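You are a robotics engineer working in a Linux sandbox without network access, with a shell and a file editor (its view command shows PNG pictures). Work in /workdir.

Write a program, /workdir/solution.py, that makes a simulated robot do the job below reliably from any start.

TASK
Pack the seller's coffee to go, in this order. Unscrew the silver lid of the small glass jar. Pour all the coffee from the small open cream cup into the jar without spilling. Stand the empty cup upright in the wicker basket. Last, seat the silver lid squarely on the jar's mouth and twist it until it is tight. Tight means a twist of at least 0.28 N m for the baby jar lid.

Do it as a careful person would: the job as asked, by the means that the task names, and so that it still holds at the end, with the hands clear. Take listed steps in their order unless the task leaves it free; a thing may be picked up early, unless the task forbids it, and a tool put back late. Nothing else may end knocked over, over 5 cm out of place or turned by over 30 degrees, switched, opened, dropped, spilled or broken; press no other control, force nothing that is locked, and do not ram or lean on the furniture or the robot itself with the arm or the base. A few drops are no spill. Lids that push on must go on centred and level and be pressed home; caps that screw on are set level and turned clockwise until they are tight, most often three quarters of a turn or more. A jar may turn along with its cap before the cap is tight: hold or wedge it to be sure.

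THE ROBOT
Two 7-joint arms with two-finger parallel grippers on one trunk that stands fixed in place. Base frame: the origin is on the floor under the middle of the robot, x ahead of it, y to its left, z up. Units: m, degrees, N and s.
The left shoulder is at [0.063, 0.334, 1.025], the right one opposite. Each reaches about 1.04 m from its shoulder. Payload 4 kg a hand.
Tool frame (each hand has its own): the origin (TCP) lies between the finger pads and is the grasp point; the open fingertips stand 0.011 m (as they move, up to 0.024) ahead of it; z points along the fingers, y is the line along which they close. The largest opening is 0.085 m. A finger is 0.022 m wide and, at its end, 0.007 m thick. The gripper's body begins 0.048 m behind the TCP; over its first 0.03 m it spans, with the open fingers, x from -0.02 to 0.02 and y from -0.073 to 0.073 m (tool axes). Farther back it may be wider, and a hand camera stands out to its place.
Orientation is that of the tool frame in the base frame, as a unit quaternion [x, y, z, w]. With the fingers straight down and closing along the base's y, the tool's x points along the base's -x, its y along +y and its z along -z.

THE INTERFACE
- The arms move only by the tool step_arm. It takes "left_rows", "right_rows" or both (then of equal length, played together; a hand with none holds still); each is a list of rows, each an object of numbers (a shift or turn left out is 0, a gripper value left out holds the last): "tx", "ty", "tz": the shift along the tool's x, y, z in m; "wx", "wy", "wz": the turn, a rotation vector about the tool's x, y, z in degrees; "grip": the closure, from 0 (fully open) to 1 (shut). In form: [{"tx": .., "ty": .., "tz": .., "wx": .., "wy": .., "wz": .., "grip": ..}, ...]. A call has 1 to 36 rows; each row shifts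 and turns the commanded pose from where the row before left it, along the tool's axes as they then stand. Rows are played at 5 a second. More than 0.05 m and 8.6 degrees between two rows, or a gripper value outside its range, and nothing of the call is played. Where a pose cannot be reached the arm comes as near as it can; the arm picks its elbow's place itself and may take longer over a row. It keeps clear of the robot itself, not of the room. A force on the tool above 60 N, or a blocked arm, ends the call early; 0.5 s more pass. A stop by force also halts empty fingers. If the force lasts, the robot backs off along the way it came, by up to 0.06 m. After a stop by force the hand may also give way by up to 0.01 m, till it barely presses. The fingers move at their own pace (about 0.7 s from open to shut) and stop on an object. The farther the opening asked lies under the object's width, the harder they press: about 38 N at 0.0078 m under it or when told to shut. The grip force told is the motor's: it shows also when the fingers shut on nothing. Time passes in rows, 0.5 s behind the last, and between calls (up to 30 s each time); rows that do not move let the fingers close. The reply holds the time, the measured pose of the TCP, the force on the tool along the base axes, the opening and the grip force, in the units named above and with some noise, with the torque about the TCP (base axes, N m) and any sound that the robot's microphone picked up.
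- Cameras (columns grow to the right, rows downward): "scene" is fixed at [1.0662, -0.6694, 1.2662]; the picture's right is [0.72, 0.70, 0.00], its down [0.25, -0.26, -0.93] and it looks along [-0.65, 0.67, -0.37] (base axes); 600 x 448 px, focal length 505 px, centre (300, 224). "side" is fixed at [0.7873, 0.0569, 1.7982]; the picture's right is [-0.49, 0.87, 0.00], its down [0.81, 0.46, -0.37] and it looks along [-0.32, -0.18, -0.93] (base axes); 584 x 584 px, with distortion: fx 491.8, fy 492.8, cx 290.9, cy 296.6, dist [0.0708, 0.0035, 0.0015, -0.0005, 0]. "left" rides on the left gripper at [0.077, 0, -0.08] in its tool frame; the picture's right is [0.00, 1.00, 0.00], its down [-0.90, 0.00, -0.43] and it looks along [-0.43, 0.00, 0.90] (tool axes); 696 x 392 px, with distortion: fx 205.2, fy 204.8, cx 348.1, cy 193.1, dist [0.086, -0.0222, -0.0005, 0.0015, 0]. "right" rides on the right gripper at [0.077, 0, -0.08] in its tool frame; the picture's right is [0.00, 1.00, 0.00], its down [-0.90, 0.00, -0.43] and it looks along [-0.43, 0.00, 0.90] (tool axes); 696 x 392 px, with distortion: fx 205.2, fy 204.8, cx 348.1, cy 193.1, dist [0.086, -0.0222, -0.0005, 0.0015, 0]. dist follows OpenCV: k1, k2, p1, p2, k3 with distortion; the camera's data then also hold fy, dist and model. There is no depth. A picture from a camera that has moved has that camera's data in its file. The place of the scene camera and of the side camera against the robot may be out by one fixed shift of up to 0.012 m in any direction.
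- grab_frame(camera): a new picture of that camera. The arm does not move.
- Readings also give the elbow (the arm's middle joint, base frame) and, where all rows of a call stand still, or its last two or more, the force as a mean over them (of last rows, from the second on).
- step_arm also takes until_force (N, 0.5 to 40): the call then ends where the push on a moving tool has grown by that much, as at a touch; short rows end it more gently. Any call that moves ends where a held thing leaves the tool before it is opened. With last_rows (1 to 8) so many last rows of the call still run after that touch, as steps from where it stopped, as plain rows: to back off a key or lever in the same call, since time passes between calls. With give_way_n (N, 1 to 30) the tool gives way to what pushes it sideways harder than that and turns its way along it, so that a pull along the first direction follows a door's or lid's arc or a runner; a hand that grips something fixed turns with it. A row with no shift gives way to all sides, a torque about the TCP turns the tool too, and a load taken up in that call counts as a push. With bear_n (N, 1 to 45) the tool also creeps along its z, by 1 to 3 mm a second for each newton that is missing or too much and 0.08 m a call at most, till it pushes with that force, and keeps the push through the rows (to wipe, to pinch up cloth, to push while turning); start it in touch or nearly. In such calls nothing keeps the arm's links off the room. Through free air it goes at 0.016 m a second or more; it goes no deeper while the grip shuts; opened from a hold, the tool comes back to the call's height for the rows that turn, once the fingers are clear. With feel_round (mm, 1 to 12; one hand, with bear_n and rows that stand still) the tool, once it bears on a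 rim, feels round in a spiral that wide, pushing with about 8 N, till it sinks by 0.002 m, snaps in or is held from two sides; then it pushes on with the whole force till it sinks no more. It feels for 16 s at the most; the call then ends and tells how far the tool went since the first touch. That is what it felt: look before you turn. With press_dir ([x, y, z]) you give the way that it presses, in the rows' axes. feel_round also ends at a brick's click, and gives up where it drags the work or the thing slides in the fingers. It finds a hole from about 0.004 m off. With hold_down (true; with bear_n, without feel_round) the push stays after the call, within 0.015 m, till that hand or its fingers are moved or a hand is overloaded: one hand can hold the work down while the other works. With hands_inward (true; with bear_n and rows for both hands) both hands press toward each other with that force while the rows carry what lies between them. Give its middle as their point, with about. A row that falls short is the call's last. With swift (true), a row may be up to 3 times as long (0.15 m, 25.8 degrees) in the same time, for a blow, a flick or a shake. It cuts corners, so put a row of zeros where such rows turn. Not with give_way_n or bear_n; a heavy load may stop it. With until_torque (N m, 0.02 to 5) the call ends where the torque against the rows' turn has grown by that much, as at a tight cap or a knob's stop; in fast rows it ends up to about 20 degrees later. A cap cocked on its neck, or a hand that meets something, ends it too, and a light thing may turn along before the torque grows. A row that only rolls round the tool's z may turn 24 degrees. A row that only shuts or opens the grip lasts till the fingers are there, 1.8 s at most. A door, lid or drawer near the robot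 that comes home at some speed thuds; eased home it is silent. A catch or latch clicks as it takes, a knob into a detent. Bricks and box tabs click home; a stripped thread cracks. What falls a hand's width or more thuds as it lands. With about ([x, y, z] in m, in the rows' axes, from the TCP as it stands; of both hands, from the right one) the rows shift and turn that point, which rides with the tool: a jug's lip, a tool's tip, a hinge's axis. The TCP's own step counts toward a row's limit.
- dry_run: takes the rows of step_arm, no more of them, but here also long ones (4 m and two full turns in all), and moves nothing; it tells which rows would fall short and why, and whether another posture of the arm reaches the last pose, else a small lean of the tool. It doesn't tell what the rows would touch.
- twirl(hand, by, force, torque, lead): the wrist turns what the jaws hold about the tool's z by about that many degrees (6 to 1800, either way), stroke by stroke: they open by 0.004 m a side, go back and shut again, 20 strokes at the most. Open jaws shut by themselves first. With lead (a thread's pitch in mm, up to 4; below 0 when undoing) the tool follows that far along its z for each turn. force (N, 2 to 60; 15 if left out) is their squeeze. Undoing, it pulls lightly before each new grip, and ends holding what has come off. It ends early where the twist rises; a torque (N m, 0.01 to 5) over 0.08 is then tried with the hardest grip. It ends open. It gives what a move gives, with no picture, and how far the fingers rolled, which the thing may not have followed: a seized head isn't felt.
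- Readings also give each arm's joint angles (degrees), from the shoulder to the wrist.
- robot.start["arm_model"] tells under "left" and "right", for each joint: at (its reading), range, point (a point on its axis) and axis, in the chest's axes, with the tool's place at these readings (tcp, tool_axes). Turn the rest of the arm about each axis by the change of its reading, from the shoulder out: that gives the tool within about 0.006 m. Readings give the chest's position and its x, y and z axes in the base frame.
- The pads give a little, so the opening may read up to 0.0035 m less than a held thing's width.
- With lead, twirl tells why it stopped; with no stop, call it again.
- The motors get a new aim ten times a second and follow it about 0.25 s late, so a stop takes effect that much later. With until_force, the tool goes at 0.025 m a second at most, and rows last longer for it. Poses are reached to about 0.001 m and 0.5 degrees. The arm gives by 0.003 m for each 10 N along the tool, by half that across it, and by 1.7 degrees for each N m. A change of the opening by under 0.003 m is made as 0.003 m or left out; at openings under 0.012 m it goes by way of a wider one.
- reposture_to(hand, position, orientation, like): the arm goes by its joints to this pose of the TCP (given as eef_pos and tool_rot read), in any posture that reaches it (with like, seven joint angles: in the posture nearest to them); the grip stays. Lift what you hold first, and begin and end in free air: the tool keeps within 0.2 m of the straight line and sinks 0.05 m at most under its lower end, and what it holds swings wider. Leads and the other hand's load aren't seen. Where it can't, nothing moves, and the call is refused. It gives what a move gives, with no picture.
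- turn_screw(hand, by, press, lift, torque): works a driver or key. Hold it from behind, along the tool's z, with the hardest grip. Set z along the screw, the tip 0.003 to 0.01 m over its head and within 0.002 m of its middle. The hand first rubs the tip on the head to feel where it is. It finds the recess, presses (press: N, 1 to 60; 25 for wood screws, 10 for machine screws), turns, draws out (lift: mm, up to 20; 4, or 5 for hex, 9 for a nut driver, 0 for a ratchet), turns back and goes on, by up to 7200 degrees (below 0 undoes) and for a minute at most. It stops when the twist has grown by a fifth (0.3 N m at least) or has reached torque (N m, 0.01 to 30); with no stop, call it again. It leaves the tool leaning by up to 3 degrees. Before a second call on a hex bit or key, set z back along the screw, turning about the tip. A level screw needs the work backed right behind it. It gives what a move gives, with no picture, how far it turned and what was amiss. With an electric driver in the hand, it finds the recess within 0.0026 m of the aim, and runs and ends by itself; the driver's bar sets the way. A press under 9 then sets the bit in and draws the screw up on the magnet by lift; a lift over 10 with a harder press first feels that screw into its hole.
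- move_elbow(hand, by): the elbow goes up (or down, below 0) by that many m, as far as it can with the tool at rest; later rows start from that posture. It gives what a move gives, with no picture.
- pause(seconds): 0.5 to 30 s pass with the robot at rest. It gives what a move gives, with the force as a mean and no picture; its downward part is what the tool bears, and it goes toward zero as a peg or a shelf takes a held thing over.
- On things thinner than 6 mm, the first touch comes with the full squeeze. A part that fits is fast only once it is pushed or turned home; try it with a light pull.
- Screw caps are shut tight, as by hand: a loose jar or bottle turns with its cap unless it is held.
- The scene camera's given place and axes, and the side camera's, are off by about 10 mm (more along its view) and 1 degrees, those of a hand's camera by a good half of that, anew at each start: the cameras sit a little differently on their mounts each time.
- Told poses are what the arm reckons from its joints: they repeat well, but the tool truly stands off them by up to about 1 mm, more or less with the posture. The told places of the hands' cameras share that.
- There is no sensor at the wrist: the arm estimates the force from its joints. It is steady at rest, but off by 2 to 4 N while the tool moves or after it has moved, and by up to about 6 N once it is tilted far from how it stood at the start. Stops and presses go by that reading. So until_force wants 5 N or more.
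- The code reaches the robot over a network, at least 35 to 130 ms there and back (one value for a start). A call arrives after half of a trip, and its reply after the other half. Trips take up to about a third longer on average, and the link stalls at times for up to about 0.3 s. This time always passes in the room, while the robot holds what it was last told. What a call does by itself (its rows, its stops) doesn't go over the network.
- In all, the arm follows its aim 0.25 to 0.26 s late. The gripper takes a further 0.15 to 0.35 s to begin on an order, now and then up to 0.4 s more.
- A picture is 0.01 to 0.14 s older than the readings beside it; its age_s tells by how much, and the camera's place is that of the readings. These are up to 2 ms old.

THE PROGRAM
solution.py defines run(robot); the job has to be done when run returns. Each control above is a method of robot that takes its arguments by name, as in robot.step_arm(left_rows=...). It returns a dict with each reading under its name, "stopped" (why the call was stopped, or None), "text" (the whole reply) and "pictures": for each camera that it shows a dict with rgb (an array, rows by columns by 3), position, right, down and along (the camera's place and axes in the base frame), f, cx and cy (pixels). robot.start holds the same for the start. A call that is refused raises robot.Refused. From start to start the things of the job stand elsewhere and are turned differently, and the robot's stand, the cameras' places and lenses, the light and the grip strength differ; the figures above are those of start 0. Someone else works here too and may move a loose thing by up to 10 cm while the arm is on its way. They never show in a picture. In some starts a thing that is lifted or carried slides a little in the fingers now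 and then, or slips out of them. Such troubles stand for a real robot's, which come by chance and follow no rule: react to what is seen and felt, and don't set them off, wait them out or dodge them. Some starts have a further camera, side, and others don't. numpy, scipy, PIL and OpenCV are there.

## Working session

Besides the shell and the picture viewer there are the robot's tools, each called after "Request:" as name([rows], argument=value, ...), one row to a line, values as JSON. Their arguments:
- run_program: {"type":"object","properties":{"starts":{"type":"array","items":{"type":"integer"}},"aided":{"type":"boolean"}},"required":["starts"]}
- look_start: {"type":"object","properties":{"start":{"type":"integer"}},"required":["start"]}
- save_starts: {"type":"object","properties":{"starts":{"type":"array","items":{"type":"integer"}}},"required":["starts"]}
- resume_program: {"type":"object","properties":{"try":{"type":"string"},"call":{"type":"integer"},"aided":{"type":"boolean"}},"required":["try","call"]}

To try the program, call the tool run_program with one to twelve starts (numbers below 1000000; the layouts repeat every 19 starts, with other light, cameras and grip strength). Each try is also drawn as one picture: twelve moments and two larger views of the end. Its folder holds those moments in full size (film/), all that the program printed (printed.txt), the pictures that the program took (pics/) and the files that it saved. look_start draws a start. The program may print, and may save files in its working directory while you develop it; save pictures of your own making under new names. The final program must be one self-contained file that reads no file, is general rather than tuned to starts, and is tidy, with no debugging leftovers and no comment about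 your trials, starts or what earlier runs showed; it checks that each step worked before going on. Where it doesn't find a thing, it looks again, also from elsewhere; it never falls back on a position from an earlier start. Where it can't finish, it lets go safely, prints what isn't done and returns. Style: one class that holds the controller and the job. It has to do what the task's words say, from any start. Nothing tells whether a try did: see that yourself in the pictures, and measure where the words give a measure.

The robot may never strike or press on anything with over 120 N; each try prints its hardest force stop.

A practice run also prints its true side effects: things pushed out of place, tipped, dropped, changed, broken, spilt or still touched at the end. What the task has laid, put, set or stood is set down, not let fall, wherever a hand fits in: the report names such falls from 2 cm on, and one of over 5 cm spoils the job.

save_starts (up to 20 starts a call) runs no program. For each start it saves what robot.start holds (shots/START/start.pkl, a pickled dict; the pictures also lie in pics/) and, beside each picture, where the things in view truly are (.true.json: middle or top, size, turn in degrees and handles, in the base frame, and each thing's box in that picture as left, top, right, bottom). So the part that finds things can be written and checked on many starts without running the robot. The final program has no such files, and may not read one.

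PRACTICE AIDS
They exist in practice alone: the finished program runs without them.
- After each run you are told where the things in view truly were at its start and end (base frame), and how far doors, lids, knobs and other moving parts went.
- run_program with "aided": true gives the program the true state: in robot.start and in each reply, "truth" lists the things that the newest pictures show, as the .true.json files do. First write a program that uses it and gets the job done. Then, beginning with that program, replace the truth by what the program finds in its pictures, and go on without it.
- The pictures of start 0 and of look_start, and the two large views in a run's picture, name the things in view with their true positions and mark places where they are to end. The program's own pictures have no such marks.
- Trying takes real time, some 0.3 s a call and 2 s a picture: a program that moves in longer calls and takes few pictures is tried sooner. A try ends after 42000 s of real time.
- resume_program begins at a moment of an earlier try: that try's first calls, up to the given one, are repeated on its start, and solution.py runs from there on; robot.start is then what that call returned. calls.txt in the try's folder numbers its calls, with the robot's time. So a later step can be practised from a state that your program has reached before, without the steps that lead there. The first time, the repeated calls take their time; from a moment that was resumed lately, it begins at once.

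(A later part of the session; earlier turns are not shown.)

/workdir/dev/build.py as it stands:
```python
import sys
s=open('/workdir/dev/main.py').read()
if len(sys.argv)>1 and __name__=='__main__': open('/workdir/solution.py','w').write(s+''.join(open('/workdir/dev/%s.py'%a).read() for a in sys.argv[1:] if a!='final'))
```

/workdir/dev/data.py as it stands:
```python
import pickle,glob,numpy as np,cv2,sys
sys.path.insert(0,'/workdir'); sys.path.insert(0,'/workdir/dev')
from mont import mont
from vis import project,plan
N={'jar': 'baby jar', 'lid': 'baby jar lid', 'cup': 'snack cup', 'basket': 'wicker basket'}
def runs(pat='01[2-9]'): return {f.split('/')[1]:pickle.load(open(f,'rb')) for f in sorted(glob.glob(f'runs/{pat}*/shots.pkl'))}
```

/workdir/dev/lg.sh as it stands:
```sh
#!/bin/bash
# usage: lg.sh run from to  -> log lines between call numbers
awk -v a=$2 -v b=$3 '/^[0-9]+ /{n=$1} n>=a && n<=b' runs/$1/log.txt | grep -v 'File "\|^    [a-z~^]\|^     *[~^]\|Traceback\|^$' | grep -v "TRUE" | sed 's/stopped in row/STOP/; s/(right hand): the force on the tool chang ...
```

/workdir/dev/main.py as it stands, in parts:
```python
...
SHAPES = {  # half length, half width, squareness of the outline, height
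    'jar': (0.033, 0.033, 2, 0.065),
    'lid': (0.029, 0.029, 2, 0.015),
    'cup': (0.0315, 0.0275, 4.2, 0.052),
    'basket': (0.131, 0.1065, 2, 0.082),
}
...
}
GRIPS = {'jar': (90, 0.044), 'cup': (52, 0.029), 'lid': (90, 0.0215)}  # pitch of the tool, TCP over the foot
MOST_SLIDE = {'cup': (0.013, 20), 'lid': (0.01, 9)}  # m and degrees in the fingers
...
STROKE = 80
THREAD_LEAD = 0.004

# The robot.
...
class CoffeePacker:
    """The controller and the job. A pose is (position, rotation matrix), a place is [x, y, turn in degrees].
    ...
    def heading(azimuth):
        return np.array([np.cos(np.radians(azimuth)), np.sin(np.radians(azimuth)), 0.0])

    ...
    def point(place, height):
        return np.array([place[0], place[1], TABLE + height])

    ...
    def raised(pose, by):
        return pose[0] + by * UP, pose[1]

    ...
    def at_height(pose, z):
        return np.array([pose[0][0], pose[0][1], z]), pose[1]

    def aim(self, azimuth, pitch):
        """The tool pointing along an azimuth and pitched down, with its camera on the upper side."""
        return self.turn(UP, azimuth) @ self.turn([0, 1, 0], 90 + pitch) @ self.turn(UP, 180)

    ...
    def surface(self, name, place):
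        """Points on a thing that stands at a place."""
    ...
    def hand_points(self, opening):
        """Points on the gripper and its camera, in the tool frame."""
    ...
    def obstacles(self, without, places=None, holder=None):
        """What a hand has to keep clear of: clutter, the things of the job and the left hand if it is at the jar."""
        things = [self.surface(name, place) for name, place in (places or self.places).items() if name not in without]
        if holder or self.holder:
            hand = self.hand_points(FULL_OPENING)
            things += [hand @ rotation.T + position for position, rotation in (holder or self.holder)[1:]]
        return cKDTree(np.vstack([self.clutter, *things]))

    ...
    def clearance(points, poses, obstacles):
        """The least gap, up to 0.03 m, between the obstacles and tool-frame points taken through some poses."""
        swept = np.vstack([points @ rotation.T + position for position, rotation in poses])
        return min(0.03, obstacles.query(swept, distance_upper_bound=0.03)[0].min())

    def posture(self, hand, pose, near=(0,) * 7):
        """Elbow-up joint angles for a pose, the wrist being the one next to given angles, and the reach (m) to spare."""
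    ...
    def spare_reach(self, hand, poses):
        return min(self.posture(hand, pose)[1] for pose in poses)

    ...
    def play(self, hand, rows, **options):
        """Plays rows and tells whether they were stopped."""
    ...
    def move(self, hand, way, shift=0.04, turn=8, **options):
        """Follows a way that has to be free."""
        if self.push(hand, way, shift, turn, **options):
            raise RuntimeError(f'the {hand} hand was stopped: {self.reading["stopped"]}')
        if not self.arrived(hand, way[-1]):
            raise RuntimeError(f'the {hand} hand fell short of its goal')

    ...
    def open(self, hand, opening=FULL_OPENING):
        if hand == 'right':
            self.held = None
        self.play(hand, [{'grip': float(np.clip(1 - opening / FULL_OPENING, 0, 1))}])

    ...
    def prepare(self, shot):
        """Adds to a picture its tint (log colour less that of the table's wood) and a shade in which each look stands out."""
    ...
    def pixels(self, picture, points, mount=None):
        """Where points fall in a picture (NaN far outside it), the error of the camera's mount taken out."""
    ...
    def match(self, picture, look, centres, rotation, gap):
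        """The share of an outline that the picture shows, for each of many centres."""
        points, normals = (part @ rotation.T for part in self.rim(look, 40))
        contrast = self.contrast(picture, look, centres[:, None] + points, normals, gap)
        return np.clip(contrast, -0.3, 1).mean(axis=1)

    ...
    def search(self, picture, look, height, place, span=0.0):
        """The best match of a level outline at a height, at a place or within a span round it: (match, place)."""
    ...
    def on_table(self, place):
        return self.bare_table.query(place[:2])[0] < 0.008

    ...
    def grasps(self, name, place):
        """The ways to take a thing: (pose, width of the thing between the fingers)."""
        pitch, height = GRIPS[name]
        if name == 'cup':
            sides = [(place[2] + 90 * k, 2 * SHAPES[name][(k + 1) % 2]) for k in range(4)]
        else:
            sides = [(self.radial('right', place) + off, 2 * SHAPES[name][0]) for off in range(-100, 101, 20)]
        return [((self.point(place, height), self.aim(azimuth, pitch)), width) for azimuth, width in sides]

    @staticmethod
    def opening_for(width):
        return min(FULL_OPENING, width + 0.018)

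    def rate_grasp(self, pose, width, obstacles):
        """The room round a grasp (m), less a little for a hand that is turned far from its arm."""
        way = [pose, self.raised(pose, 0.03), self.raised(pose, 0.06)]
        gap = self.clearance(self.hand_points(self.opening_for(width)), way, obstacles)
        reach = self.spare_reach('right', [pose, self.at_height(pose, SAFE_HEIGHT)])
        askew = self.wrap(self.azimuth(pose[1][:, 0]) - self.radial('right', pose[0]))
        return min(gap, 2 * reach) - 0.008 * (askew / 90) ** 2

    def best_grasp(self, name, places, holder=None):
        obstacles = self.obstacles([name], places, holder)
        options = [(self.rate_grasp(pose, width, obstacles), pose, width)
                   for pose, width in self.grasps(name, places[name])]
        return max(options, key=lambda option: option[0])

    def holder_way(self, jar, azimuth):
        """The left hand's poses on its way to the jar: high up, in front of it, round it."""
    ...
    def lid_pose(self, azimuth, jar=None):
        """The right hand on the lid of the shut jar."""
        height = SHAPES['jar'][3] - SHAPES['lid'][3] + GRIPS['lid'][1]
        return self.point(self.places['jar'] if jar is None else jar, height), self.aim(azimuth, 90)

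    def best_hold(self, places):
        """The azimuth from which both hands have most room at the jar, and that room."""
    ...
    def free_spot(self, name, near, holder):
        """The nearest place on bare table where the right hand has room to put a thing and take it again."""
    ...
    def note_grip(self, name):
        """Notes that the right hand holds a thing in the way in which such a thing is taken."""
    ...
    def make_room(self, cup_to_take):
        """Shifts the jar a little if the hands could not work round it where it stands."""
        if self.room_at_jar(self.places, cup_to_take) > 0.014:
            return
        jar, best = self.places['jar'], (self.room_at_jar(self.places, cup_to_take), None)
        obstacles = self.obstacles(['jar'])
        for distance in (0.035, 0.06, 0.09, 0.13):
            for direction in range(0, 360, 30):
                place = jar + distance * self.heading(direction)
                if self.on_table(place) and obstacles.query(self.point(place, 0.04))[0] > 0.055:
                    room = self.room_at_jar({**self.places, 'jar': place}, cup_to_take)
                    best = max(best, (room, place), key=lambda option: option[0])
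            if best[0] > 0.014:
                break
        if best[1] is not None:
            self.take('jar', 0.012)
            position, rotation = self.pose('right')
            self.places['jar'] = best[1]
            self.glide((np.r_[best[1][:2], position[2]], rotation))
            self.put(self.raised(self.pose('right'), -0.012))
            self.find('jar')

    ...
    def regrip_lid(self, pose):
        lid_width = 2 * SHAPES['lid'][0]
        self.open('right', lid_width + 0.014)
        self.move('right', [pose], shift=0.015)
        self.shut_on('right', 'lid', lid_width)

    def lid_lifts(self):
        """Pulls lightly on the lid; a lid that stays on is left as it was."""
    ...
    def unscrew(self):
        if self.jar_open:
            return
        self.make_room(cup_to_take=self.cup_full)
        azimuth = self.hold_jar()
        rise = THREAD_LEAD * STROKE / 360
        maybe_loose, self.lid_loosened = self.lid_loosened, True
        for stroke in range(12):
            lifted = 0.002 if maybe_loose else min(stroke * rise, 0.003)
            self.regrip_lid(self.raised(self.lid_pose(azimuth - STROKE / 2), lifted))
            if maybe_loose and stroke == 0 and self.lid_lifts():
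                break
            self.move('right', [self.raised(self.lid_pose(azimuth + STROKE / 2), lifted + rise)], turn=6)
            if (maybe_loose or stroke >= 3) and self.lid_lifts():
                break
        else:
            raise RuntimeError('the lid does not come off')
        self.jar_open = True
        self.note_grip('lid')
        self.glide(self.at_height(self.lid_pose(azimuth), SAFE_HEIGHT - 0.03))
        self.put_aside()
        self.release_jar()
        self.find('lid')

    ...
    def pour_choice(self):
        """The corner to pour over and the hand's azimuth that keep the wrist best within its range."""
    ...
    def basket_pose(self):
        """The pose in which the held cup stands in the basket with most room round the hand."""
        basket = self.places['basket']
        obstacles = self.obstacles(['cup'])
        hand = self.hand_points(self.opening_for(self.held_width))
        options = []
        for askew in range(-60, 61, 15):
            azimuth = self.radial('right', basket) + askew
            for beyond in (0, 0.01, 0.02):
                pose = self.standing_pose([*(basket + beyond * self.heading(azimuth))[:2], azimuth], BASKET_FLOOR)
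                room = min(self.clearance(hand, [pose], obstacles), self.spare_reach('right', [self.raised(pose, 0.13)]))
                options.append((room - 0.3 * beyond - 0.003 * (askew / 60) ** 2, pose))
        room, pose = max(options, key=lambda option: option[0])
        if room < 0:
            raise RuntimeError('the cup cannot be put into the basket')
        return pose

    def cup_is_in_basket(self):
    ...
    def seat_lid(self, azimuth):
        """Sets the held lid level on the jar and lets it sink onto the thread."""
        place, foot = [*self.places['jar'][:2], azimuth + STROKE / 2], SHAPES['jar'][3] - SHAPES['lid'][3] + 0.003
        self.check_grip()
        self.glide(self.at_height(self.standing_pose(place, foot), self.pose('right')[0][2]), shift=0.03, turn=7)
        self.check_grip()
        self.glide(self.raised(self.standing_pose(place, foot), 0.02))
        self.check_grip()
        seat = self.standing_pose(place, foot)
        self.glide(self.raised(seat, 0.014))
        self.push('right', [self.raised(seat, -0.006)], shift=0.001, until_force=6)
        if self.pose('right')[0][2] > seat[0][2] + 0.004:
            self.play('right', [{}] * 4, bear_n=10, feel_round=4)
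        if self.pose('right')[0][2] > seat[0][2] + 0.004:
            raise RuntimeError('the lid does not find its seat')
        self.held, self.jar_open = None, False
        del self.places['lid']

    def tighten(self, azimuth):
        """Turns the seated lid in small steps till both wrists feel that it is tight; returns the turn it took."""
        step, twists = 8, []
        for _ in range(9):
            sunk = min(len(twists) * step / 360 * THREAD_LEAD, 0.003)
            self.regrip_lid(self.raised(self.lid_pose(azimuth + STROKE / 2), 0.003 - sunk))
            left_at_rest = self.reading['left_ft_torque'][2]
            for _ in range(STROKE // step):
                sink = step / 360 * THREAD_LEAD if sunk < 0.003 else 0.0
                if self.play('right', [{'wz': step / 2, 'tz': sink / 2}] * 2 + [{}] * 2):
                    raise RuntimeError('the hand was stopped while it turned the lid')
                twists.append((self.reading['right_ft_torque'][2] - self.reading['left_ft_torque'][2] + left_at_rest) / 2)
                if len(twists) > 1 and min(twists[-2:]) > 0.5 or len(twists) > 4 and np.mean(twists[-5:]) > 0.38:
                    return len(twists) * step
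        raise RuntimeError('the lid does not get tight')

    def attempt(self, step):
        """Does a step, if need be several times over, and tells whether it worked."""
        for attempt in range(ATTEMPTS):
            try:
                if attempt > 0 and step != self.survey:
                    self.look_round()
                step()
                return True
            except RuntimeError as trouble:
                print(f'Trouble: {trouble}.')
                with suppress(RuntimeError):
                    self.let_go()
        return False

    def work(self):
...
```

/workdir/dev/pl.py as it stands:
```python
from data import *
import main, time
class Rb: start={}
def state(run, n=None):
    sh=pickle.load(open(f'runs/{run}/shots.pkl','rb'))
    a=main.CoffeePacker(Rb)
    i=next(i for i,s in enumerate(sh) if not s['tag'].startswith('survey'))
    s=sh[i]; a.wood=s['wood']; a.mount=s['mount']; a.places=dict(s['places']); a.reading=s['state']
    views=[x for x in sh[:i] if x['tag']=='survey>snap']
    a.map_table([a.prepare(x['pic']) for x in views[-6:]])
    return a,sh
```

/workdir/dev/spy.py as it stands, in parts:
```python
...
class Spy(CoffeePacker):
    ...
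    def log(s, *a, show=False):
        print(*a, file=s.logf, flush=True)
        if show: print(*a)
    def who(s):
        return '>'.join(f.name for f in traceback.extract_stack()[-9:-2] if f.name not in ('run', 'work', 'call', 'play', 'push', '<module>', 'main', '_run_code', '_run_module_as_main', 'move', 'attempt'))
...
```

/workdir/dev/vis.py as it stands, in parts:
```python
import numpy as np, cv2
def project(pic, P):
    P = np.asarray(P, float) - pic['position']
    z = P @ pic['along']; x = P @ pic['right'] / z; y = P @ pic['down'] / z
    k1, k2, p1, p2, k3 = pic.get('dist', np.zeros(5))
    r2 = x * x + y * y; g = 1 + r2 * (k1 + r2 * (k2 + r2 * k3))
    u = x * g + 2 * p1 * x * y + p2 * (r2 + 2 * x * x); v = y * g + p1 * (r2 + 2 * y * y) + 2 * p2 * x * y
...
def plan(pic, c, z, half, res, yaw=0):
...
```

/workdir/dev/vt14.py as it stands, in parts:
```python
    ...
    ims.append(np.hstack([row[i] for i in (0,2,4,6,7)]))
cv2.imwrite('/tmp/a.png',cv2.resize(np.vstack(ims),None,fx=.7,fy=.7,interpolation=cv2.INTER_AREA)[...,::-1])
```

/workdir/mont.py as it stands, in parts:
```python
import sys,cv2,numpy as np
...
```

```bash
cd /workdir && cat > dev/chk.py <<'EOF'
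from data import *
import main, re
class Rb: start={}
ims=[]
for k,sh in runs(sys.argv[1]).items():
    L=[l for l in open(f'runs/{k}/log.txt') if 'tighten' in l and re.match(r'\d',l)]
    tw=[];rest=0
    for l in L:
        r,lf=map(float,re.search(r'Tz (\S+) (\S+)',l).groups())
        if 'shut_on' in l: rest=lf
        if 'regrip' not in l: tw.append((r,lf-rest))
    tw=np.array(tw); print(k,'free R %.2f L %.2f'%tuple(tw[3:-8].mean(0)),' '.join('%.2f/%.2f'%(a,-b) for a,b in tw[-6:]))
    s=[s for s in sh if s['tag'].startswith('shut_jar>find') and s['open']][1]
    a=main.CoffeePacker(Rb); P=a.prepare(s['pic']); c=a.pixels(P,a.point(s['places']['jar'],.02)).astype(int)
    im=cv2.resize(np.ascontiguousarray(P['rgb'][c[1]-65:c[1]+65,c[0]-65:c[0]+65]),None,fx=2.3,fy=2.3,interpolation=cv2.INTER_CUBIC)
    ims.append(cv2.putText(im,k.split('start')[1],(5,18),0,.6,(255,255,0),1))
while len(ims)%5: ims.append(ims[0]*0)
cv2.imwrite('/tmp/a.png',np.vstack([np.hstack(ims[i:i+5]) for i in range(0,len(ims),5)])[...,::-1])
EOF
python3 dev/chk.py '0[12][80]_start[789][0-9]'; dev/lg.sh 020_start85 130 140 200 | grep -v "^     see" | sed 's/ q \[[^]]*\]//' | cut -c1-150
```

```text
018_start70 free R -0.14 L -0.05 -0.01/0.10 0.15/0.10 0.38/0.26 0.48/0.43 0.56/0.48 1.39/1.31
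018_start71 free R 0.02 L -0.08 0.02/-0.18 0.03/0.18 0.31/0.37 0.40/0.56 0.37/0.62 0.74/0.99
018_start72 free R 0.00 L -0.03 -0.14/-0.09 0.18/0.14 0.24/0.24 0.33/0.42 0.46/0.49 0.75/0.56
018_start73 free R 0.13 L -0.03 0.06/0.02 0.23/0.16 0.39/0.30 0.55/0.44 0.65/0.49 1.00/0.72
018_start74 free R 0.14 L -0.10 0.14/0.11 0.12/0.21 0.29/0.18 0.33/0.25 0.57/0.44 0.50/0.51
018_start75 free R 0.21 L -0.08 0.20/-0.02 0.27/0.17 0.49/0.32 0.52/0.45 0.78/0.58 2.01/1.77
018_start76 free R 0.07 L 0.01 0.01/0.06 0.07/0.21 0.29/0.35 0.45/0.50 0.54/0.56 1.66/1.78
018_start77 free R 0.13 L 0.02 0.17/0.01 0.23/0.12 0.36/0.27 0.49/0.27 0.68/0.30 0.79/0.68
020_start78 free R 0.03 L -0.18 0.04/0.05 0.19/0.19 0.33/0.23 0.25/0.43 0.60/0.56 0.72/0.93
020_start79 free R 0.32 L -0.06 0.46/-0.05 0.54/0.04 0.59/0.04 0.61/0.13 0.78/0.30 0.98/0.46
020_start80 free R -0.17 L -0.03 -0.08/0.12 0.04/0.33 0.37/0.51 0.33/0.59 0.65/0.80 1.08/1.57
020_start81 free R -0.04 L -0.01 0.01/0.22 0.05/0.11 0.24/0.29 0.46/0.47 0.43/0.51 1.48/1.31
020_start82 free R 0.00 L 0.01 -0.06/0.01 0.18/0.15 0.28/0.30 0.40/0.45 0.44/0.51 1.21/1.35
020_start83 free R -0.02 L -0.06 0.01/-0.06 0.06/0.04 0.34/0.18 0.41/0.35 0.60/0.42 0.92/0.67
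020_start84 free R 0.11 L 0.03 0.15/0.01 0.14/-0.00 0.27/0.29 0.32/0.34 0.55/0.56 0.60/0.54
020_start85 free R -0.01 L -0.08 -0.03/0.03 0.19/0.18 0.28/0.31 0.37/0.43 0.55/0.45 1.03/1.07
020_start86 free R 0.08 L 0.03 -0.02/-0.12 0.02/-0.12 0.16/0.12 0.35/0.30 0.56/0.48 0.61/0.64
020_start87 free R 0.06 L -0.05 0.04/0.21 0.13/0.14 0.34/0.30 0.53/0.42 0.55/0.40 1.67/1.68
020_start88 free R 0.10 L -0.02 0.10/0.08 0.19/0.13 0.29/0.24 0.52/0.44 0.63/0.51 1.19/1.11
020_start91 free R 0.21 L 0.05 0.30/-0.33 0.31/0.15 0.35/0.27 0.55/0.29 0.69/0.33 1.10/0.79
131 247.8 shut_jar>seat_lid>glide r [0.6773, -0.0982, 0.9074] F [-0.2, -2.4, -0.1] w 0.0571 43.7 
   in hand lid 132 [ 0.1  1.  -2. ] tilt 0.5
133 249.5 shut_jar>seat_lid>glide r [0.678, -0.0975, 0.8922] F [-0.8, 0.1, 0.7] w 0.0571 43.7 
   in hand lid 134 [-0.6  1.3 -1.1] tilt 0.0
135 250.8 shut_jar>seat_lid>glide r [0.6779, -0.0973, 0.8884] F [-0.2, -0.6, -1.0] w 0.0571 43.7 
136 253.7 shut_jar>seat_lid r [0.6783, -0.0972, 0.878] F [0.4, -0.8, 0.2] w 0.0571 42.9 STOP 12 
137 271.0 shut_jar>seat_lid r [0.6781, -0.0972, 0.8762] F [2.0, -0.9, 6.3] w 0.0571 43.2 the right tool went since the first touch: [-0.0003, -0.0002,
138 272.6 shut_jar>tighten>tighten>regrip_lid>open r [0.6782, -0.0973, 0.8762] F [-1.1, -0.7, -0.9] w 0.072 0.0 
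139 273.3 shut_jar>tighten>tighten>regrip_lid r [0.6766, -0.0981, 0.8695] F [1.2, -0.2, 2.8] w 0.0725 0.6 
140 275.2 shut_jar>tighten>tighten>regrip_lid>shut_on r [0.6763, -0.0979, 0.8678] F [1.7, -3.0, -1.1] w 0.0571 43.7 
```

View /tmp/a.png

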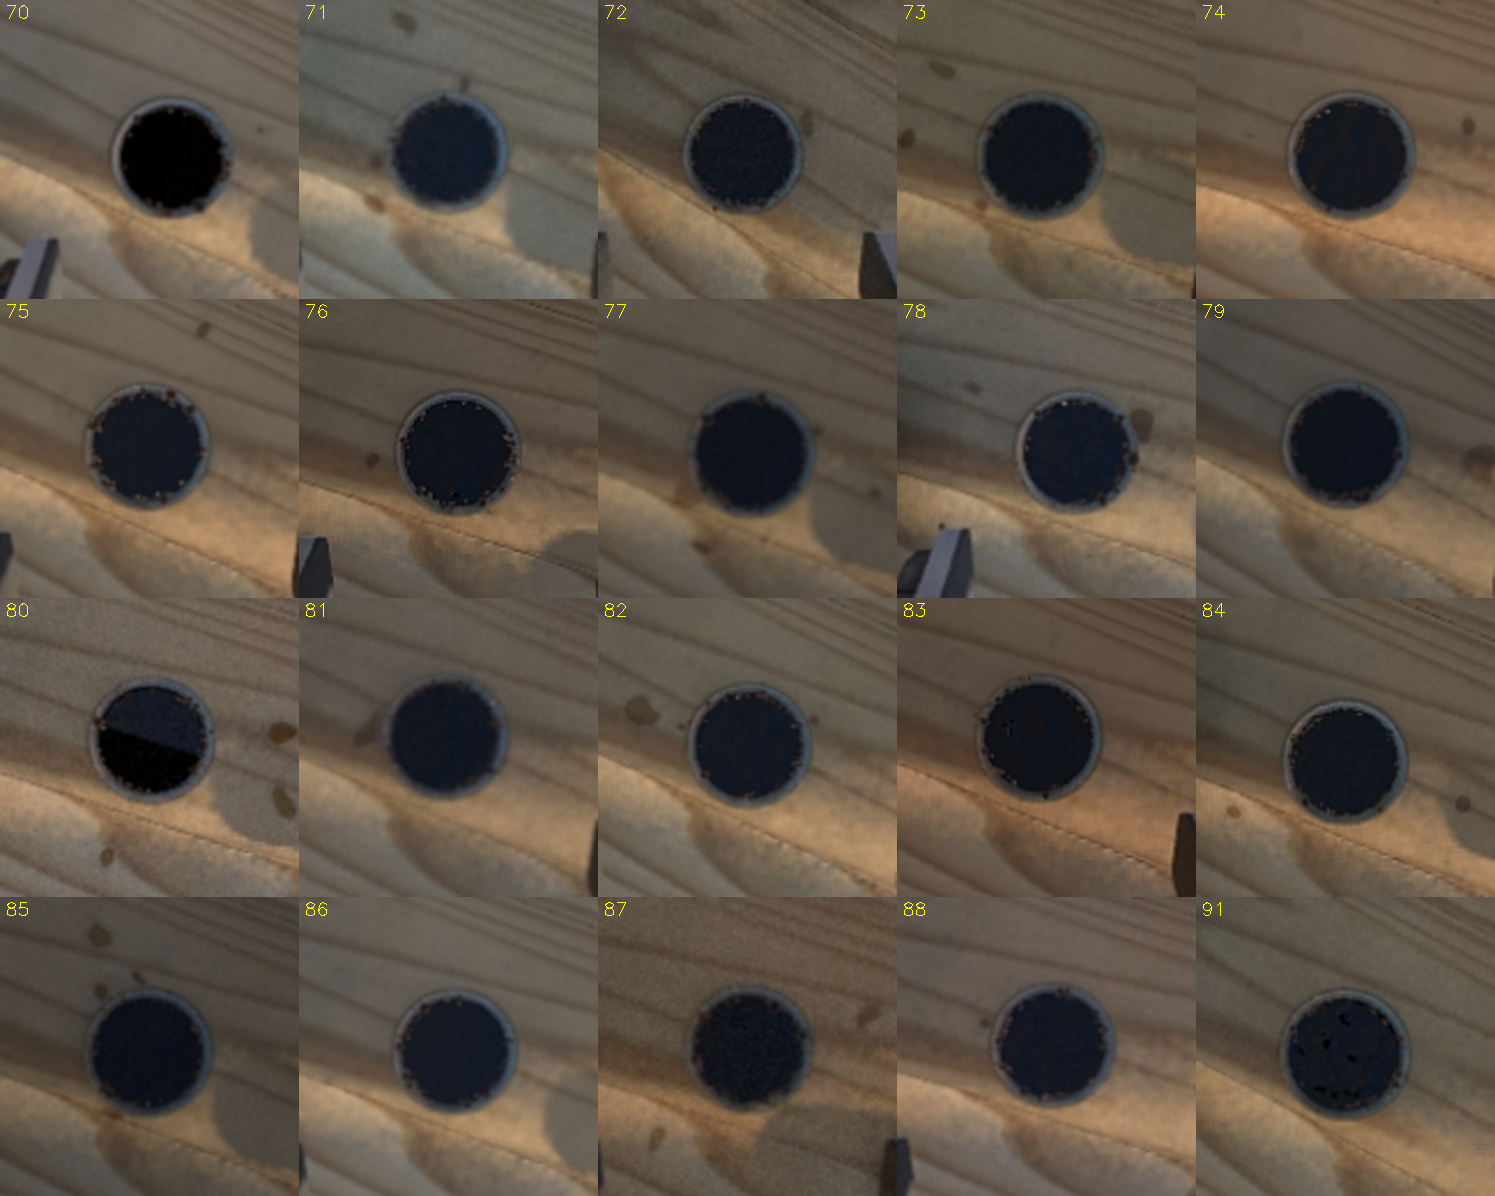

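```bash
cd /workdir && python3 - <<'EOF'
s=open('dev/main.py').read()
def rep(a,b,n=1):
    global s
    assert s.count(a)==n,(a,s.count(a)); s=s.replace(a,b)
a=s.index("    def tighten("); b=s.index("    def attempt(")
s=s[:a]+'''    def tighten(self, azimuth):
        """Turns the seated lid in small steps till both wrists feel that it is tight; returns the turn it took."""
        turned, twists, bias = 0, [0.0] * 6, 0.0
        for stroke in range(1, 10):
            sunk = min(turned / 360 * THREAD_LEAD, THREAD_DEPTH)
            self.regrip_lid(self.raised(self.lid_pose(azimuth + STROKE / 2), THREAD_DEPTH - sunk))
            left_at_rest = self.reading['left_ft_torque'][2]
            while turned < stroke * STROKE:
                step = 4 if twists[-1] - bias > 0.3 else 8
                sink = step / 360 * THREAD_LEAD if sunk < THREAD_DEPTH else 0.0
                if self.play('right', [{'wz': step / 2, 'tz': sink / 2}] * 2 + [{}] * 2):
                    raise RuntimeError('the hand was stopped while it turned the lid')
                turned += step
                twists.append((self.reading['right_ft_torque'][2] - self.reading['left_ft_torque'][2] + left_at_rest) / 2)
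                bias = np.clip(np.median(twists), 0, 0.15)
                if min(twists[-2:]) - bias > 2 * TIGHT or np.mean(twists[-6:]) - bias > 1.5 * TIGHT:
                    return turned
        raise RuntimeError('the lid does not get tight')

'''+s[b:]
rep("THREAD_LEAD = 0.004\n","THREAD_LEAD, THREAD_DEPTH = 0.004, 0.003\nTIGHT = 0.28  # N m\n")
rep("min(stroke * rise, 0.003)","min(stroke * rise, THREAD_DEPTH)")
rep("SHAPES['jar'][3] - SHAPES['lid'][3] + 0.003","SHAPES['jar'][3] - SHAPES['lid'][3] + THREAD_DEPTH")
rep("seat[0][2] + 0.004:","seat[0][2] + 0.006:",2)
rep("""        self.move('right', [pose], shift=0.015)
""","""        self.move('right', [pose], shift=0.015)
        if np.linalg.norm(self.pose('right')[0] - pose[0]) > 0.0025:
            self.move('right', [pose])
""")
open('dev/main.py','w').write(s)
EOF
cat > dev/feas.py <<'EOF'
from pl import *
from scipy.spatial import cKDTree
rng=np.random.default_rng(int(sys.argv[1]))
RUNS=sorted(k.split('/')[1] for k in glob.glob('runs/018_*')+glob.glob('runs/020_*'))[int(sys.argv[1])%2::2]
tot={}
for run in RUNS:
    a,sh=state(run); P0=dict(a.places); q0=dict(a.reading)
    for it in range(6):
        name=('jar','cup','basket')[it%3]
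        for _ in range(100):
            a.places=dict(P0); a.held=None
            pl=P0[name]+rng.uniform(.06,.1)*a.heading(rng.uniform(0,360)); pl[2]+=rng.uniform(-20,20)
            if a.obstacles([name]).query(a.surface(name,pl))[0].min()>0.008 and pl[0]>P0['jar'][0]-.18+main.SHAPES[name][1]: break
        else: continue
        a.places[name]=pl; notes=[]
        def take(n,l):
            room,pose,w=a.best_grasp(n,a.places)
            if room<.002: raise RuntimeError('no room to take '+n)
            a.pose=lambda h:a.raised(pose,l); a.width=lambda h:w
            a.snap=lambda:0; a.seen_grip=lambda *x:0
            a.note_grip(n); notes.append('%s %.0f'%(n,room*1e3)); a.reading['right_joint angles']=a.posture('right',pose)[0]
        def glide(p):
            if a.spare_reach('right',[p,a.at_height(p,.95)])<0: raise RuntimeError('jar landing out of reach')
        a.take=take; a.glide=glide; a.put=lambda p:0; a.find=lambda n:0
        try:
            a.make_room(True); notes.append('shift %.0f'%(np.linalg.norm((a.places['jar']-(pl if name=='jar' else P0['jar']))[:2])*1e3))
            room,az=a.best_hold(a.places)
            if room<.006: raise RuntimeError('no hold %.3f'%room)
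            a.places['lid']=a.free_spot('lid',a.places['jar'],a.holder_way(a.places['jar'],az))
            take('cup',.085); a.pour_choice(); a.basket_pose(); res='ok'
        except RuntimeError as e:
            res=str(e); print(run,name,np.round(P0[name],2),np.round(pl,2),{n:np.round(p[:2],2).tolist() for n,p in a.places.items() if n!=name},notes,res,flush=True)
        tot[name,res[:12]]=tot.get((name,res[:12]),0)+1
print(tot)
EOF
(python3 dev/feas.py 0 > /tmp/f0 2>&1 & python3 dev/feas.py 1 > /tmp/f1 2>&1; wait); cat /tmp/f0 /tmp/f1
```

```text
{('jar', 'ok'): 20, ('cup', 'ok'): 20, ('basket', 'ok'): 20}
018_start75 jar [ 0.68 -0.05  0.  ] [ 0.71  0.03 12.09] {'cup': [0.72, -0.24], 'basket': [0.62, 0.3]} [] no room to take jar
018_start75 jar [ 0.68 -0.05  0.  ] [ 0.75 -0.05  5.83] {'cup': [0.72, -0.24], 'basket': [0.62, 0.3]} [] no room to take jar
018_start77 basket [ 0.55  0.38 -3.72] [ 0.58  0.46 -7.87] {'jar': [0.63, -0.1], 'cup': [0.53, -0.41], 'lid': [0.63, -0.24]} ['shift 0', 'cup 29'] the cup cannot be put into the basket
018_start77 basket [ 0.55  0.38 -3.72] [ 0.61  0.45 -8.67] {'jar': [0.63, -0.1], 'cup': [0.53, -0.41], 'lid': [0.63, -0.24]} ['shift 0', 'cup 29'] the cup cannot be put into the basket
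020_start85 jar [ 0.68 -0.1   0.  ] [ 0.74 -0.06  9.64] {'cup': [0.6, -0.34], 'basket': [0.62, 0.27]} [] no room to take jar
020_start91 jar [ 0.63 -0.05  0.  ] [6.900e-01 1.000e-02 1.225e+01] {'cup': [0.64, -0.13], 'basket': [0.58, 0.25]} [] no room to take jar
{('jar', 'ok'): 16, ('cup', 'ok'): 20, ('basket', 'ok'): 18, ('jar', 'no room to t'): 4, ('basket', 'the cup cann'): 2}
```

```bash
cd /workdir && python3 - <<'EOF'
s=open('dev/main.py').read()
def rep(a,b,n=1):
    global s
    assert s.count(a)==n,(a,s.count(a)); s=s.replace(a,b)
rep("'jar': (90, 0.044)","'jar': (90, 0.043)")
rep("""        return [((self.point(place, height), self.aim(azimuth, pitch)), width) for azimuth, width in sides]
""","""        pitches = (pitch, pitch - 30) if name == 'jar' else (pitch,)
        return [((self.point(place, height), self.aim(azimuth, pitch)), width)
                for pitch in pitches for azimuth, width in sides]
""")
rep("""        obstacles = self.obstacles(['jar'])
        for distance in""","""        obstacles, rotation = self.obstacles(['jar']), self.best_grasp('jar', self.places)[1][1]
        for distance in""")
rep("""                if self.on_table(place) and obstacles.query(self.point(place, 0.04))[0] > 0.055:
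""","""                landing = self.point(place, GRIPS['jar'][1]), rotation
                if self.on_table(place) and self.rate_grasp(landing, 2 * SHAPES['jar'][0], obstacles) > 0.006 \\
                        and obstacles.query(landing[0])[0] > 0.05:
""")
rep("for beyond in (0, 0.01, 0.02):","for beyond in (-0.03, -0.015, 0, 0.01, 0.02):")
rep("""                options.append((room - 0.3 * beyond - 0.003 * (askew / 60) ** 2, pose))
        room, pose = max(options, key=lambda option: option[0])
        if room < 0:
            raise RuntimeError('the cup cannot be put into the basket')
        return pose
""","""                if room > 0.004:
                    options.append((room - 0.3 * abs(beyond) - 0.003 * (askew / 60) ** 2, pose))
        if not options:
            raise RuntimeError('the cup cannot be put into the basket')
        return max(options, key=lambda option: option[0])[1]
""")
open('dev/main.py','w').write(s)
EOF
(python3 dev/feas.py 2 > /tmp/f0 2>&1 & python3 dev/feas.py 1 > /tmp/f1 2>&1; wait); cat /tmp/f0 /tmp/f1
cat > /tmp/t.py <<'EOF'
import sys; sys.path.insert(0,'/workdir/dev')
from pl import *
for k,sh in runs('0[12][80]_start[789][0-9]').items():
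    a=main.CoffeePacker(Rb); s=[s for s in sh if s['tag'].startswith('stow_cup>follow')][0]
    a.wood=s['wood']; a.mount=s['mount']; a.held='cup'; a.cup_full=False; a.places=dict(s['places']); a.grip=s['grip']; a.held_width=s['state']['right_grip_width']
    P=a.prepare(s['pic']); b=s['places']['basket']
    m,p=a.search(P,'basket',.082,b); m2,p2=a.search(P,'basket',.082,b+[.06,.06,0],.13)
    pose=a.basket_pose(); cl=a.clearance(a.hand_points(a.opening_for(a.held_width)),[pose],a.obstacles(['cup']))
    print(k,'%.2f'%m,np.round((p-b)[:2]*1e3),'%.2f'%m2,np.round((p2-b)[:2]*1e3),'clear %.3f'%cl)
EOF
python3 /tmp/t.py
```

```text
{('jar', 'ok'): 20, ('cup', 'ok'): 20, ('basket', 'ok'): 20}
018_start77 basket [ 0.55  0.38 -3.72] [ 0.58  0.46 -7.87] {'jar': [0.63, -0.1], 'cup': [0.53, -0.41], 'lid': [0.63, -0.24]} ['shift 0', 'cup 29'] the cup cannot be put into the basket
018_start77 basket [ 0.55  0.38 -3.72] [ 0.61  0.45 -8.67] {'jar': [0.63, -0.1], 'cup': [0.53, -0.41], 'lid': [0.63, -0.24]} ['shift 0', 'cup 29'] the cup cannot be put into the basket
{('jar', 'ok'): 20, ('cup', 'ok'): 20, ('basket', 'ok'): 18, ('basket', 'the cup cann'): 2}
018_start70 0.55 [-2.  6.] 0.55 [-2.  6.] clear 0.016
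018_start71 0.54 [-0. -1.] 0.54 [-0. -1.] clear 0.016
018_start72 0.56 [ 1. -3.] 0.56 [ 1. -3.] clear 0.019
018_start73 0.44 [-12.  26.] 0.46 [189.  55.] clear 0.012
018_start74 0.46 [-4. -2.] 0.51 [72. 42.] clear 0.016
018_start75 0.41 [1. 2.] 0.43 [65. 30.] clear 0.017
018_start76 0.48 [ 3. -1.] 0.48 [ 3. -1.] clear 0.015
018_start77 0.46 [  4. -19.] 0.46 [157.  48.] clear 0.015
020_start78 0.47 [ 25. -12.] 0.47 [ 25. -12.] clear 0.014
020_start79 0.51 [  7. -13.] 0.51 [  7. -13.] clear 0.016
020_start80 0.53 [5. 2.] 0.53 [5. 2.] clear 0.017
020_start81 0.53 [ 3. -1.] 0.53 [ 3. -1.] clear 0.012
020_start82 0.54 [-1. -1.] 0.54 [-1. -1.] clear 0.015
020_start83 0.52 [0. 0.] 0.52 [0. 0.] clear 0.020
020_start84 0.48 [ -2. -13.] 0.48 [ -2. -13.] clear 0.013
020_start85 0.47 [2. 2.] 0.47 [2. 2.] clear 0.012
020_start86 0.52 [ 2. -7.] 0.52 [ 2. -7.] clear 0.014
020_start87 0.49 [  2. -16.] 0.49 [  2. -16.] clear 0.018
020_start88 0.52 [-7.  3.] 0.52 [-7.  3.] clear 0.015
020_start91 0.39 [ 0. -3.] 0.45 [101.  77.] clear 0.011
```

```bash
cd /workdir && cat > dev/fault.py <<'EOF'

class Fault(Spy):
    def __init__(s, robot):
        super().__init__(robot)
        s.rng = np.random.default_rng(int(robot.start['pictures']['scene']['rgb'].sum()))
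        s.lies = {}; s.todo = set(FAULTS[s.rng.integers(len(FAULTS))]); print('faults', sorted(s.todo))
    def lie(s, key, name, k):
        if key not in s.todo: return
        s.todo.discard(key)
        for _ in range(200):
            place = s.places[name] + s.rng.uniform(0.03, 0.1) * s.heading(s.rng.uniform(0, 360))
            if s.obstacles([name]).query(s.surface(name, place))[0].min() > 0.02 and place[0] > 0.5: break
        s.log('LIE', key, 'for', k, 'looks', np.round(place - s.places[name], 3), 'call', s.n, show=True)
        s.places[name] = place; s.lies[name] = k
    def sight(s, picture, name, spans):
        if s.lies.get(name, 0) > 0: s.lies[name] -= 1; return True
        return super().sight(picture, name, spans)
    def hold_jar(s):
        s.lie('hold1' if s.cup_full else 'hold2', 'jar', s.rng.integers(0, 3)); return super().hold_jar()
    def take(s, name, lift):
        s.lie('take_' + name, name, s.rng.integers(0, 3)); super().take(name, lift)
        if name == 'cup': s.lie('pour', 'jar', s.rng.integers(0, 2))
    def stow_cup(s):
        s.lie('basket', 'basket', s.rng.integers(0, 2)); super().stow_cup()
    def play(s, hand, rows, **o):
        w = s.who() + '>' + traceback.extract_stack()[-4].name
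        key = None
        if s.held == 'lid' and 'unscrew' in w and 'put_aside' in w: key, at = 'drop_lid1', s.rng.integers(0, len(rows))
        elif s.held == 'lid' and 'seat_lid' in w: key, at = 'drop_lid2', s.rng.integers(0, len(rows))
        elif s.held == 'lid' and 'shut_jar' in w and 'take' in w: key, at = 'drop_lid3', s.rng.integers(3, 7)
        elif s.held == 'cup' and s.cup_full and 'take' in w: key, at = 'drop_cup1', 2
        elif s.held == 'cup' and not s.cup_full and 'stow' in w and 'glide' in w: key, at = 'drop_cup2', s.rng.integers(0, len(rows))
        if key in s.todo:
            s.todo.discard(key); s.log('DROP', key, at, len(rows), 'call', s.n, show=True)
            rows = rows[:at] + [{'grip': 0.2}, {'grip': 1.0}]
        return super().play(hand, rows, **o)
FAULTS = [['hold1', 'take_cup', 'pour', 'basket', 'hold2', 'take_lid'], ['drop_lid1', 'drop_cup1', 'drop_lid2'], ['drop_lid3', 'hold1', 'pour', 'basket', 'take_lid']]
def run(robot):
    a = Fault(robot)
    try: a.work()
    finally: print('t=%.0f' % a.reading['t'], a.n, ' '.join(a.slid)); pickle.dump(a.shots, open('shots.pkl', 'wb'))
EOF
python3 dev/build.py spy fault; python3 -c "import solution"
```

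```text
(no output)
```

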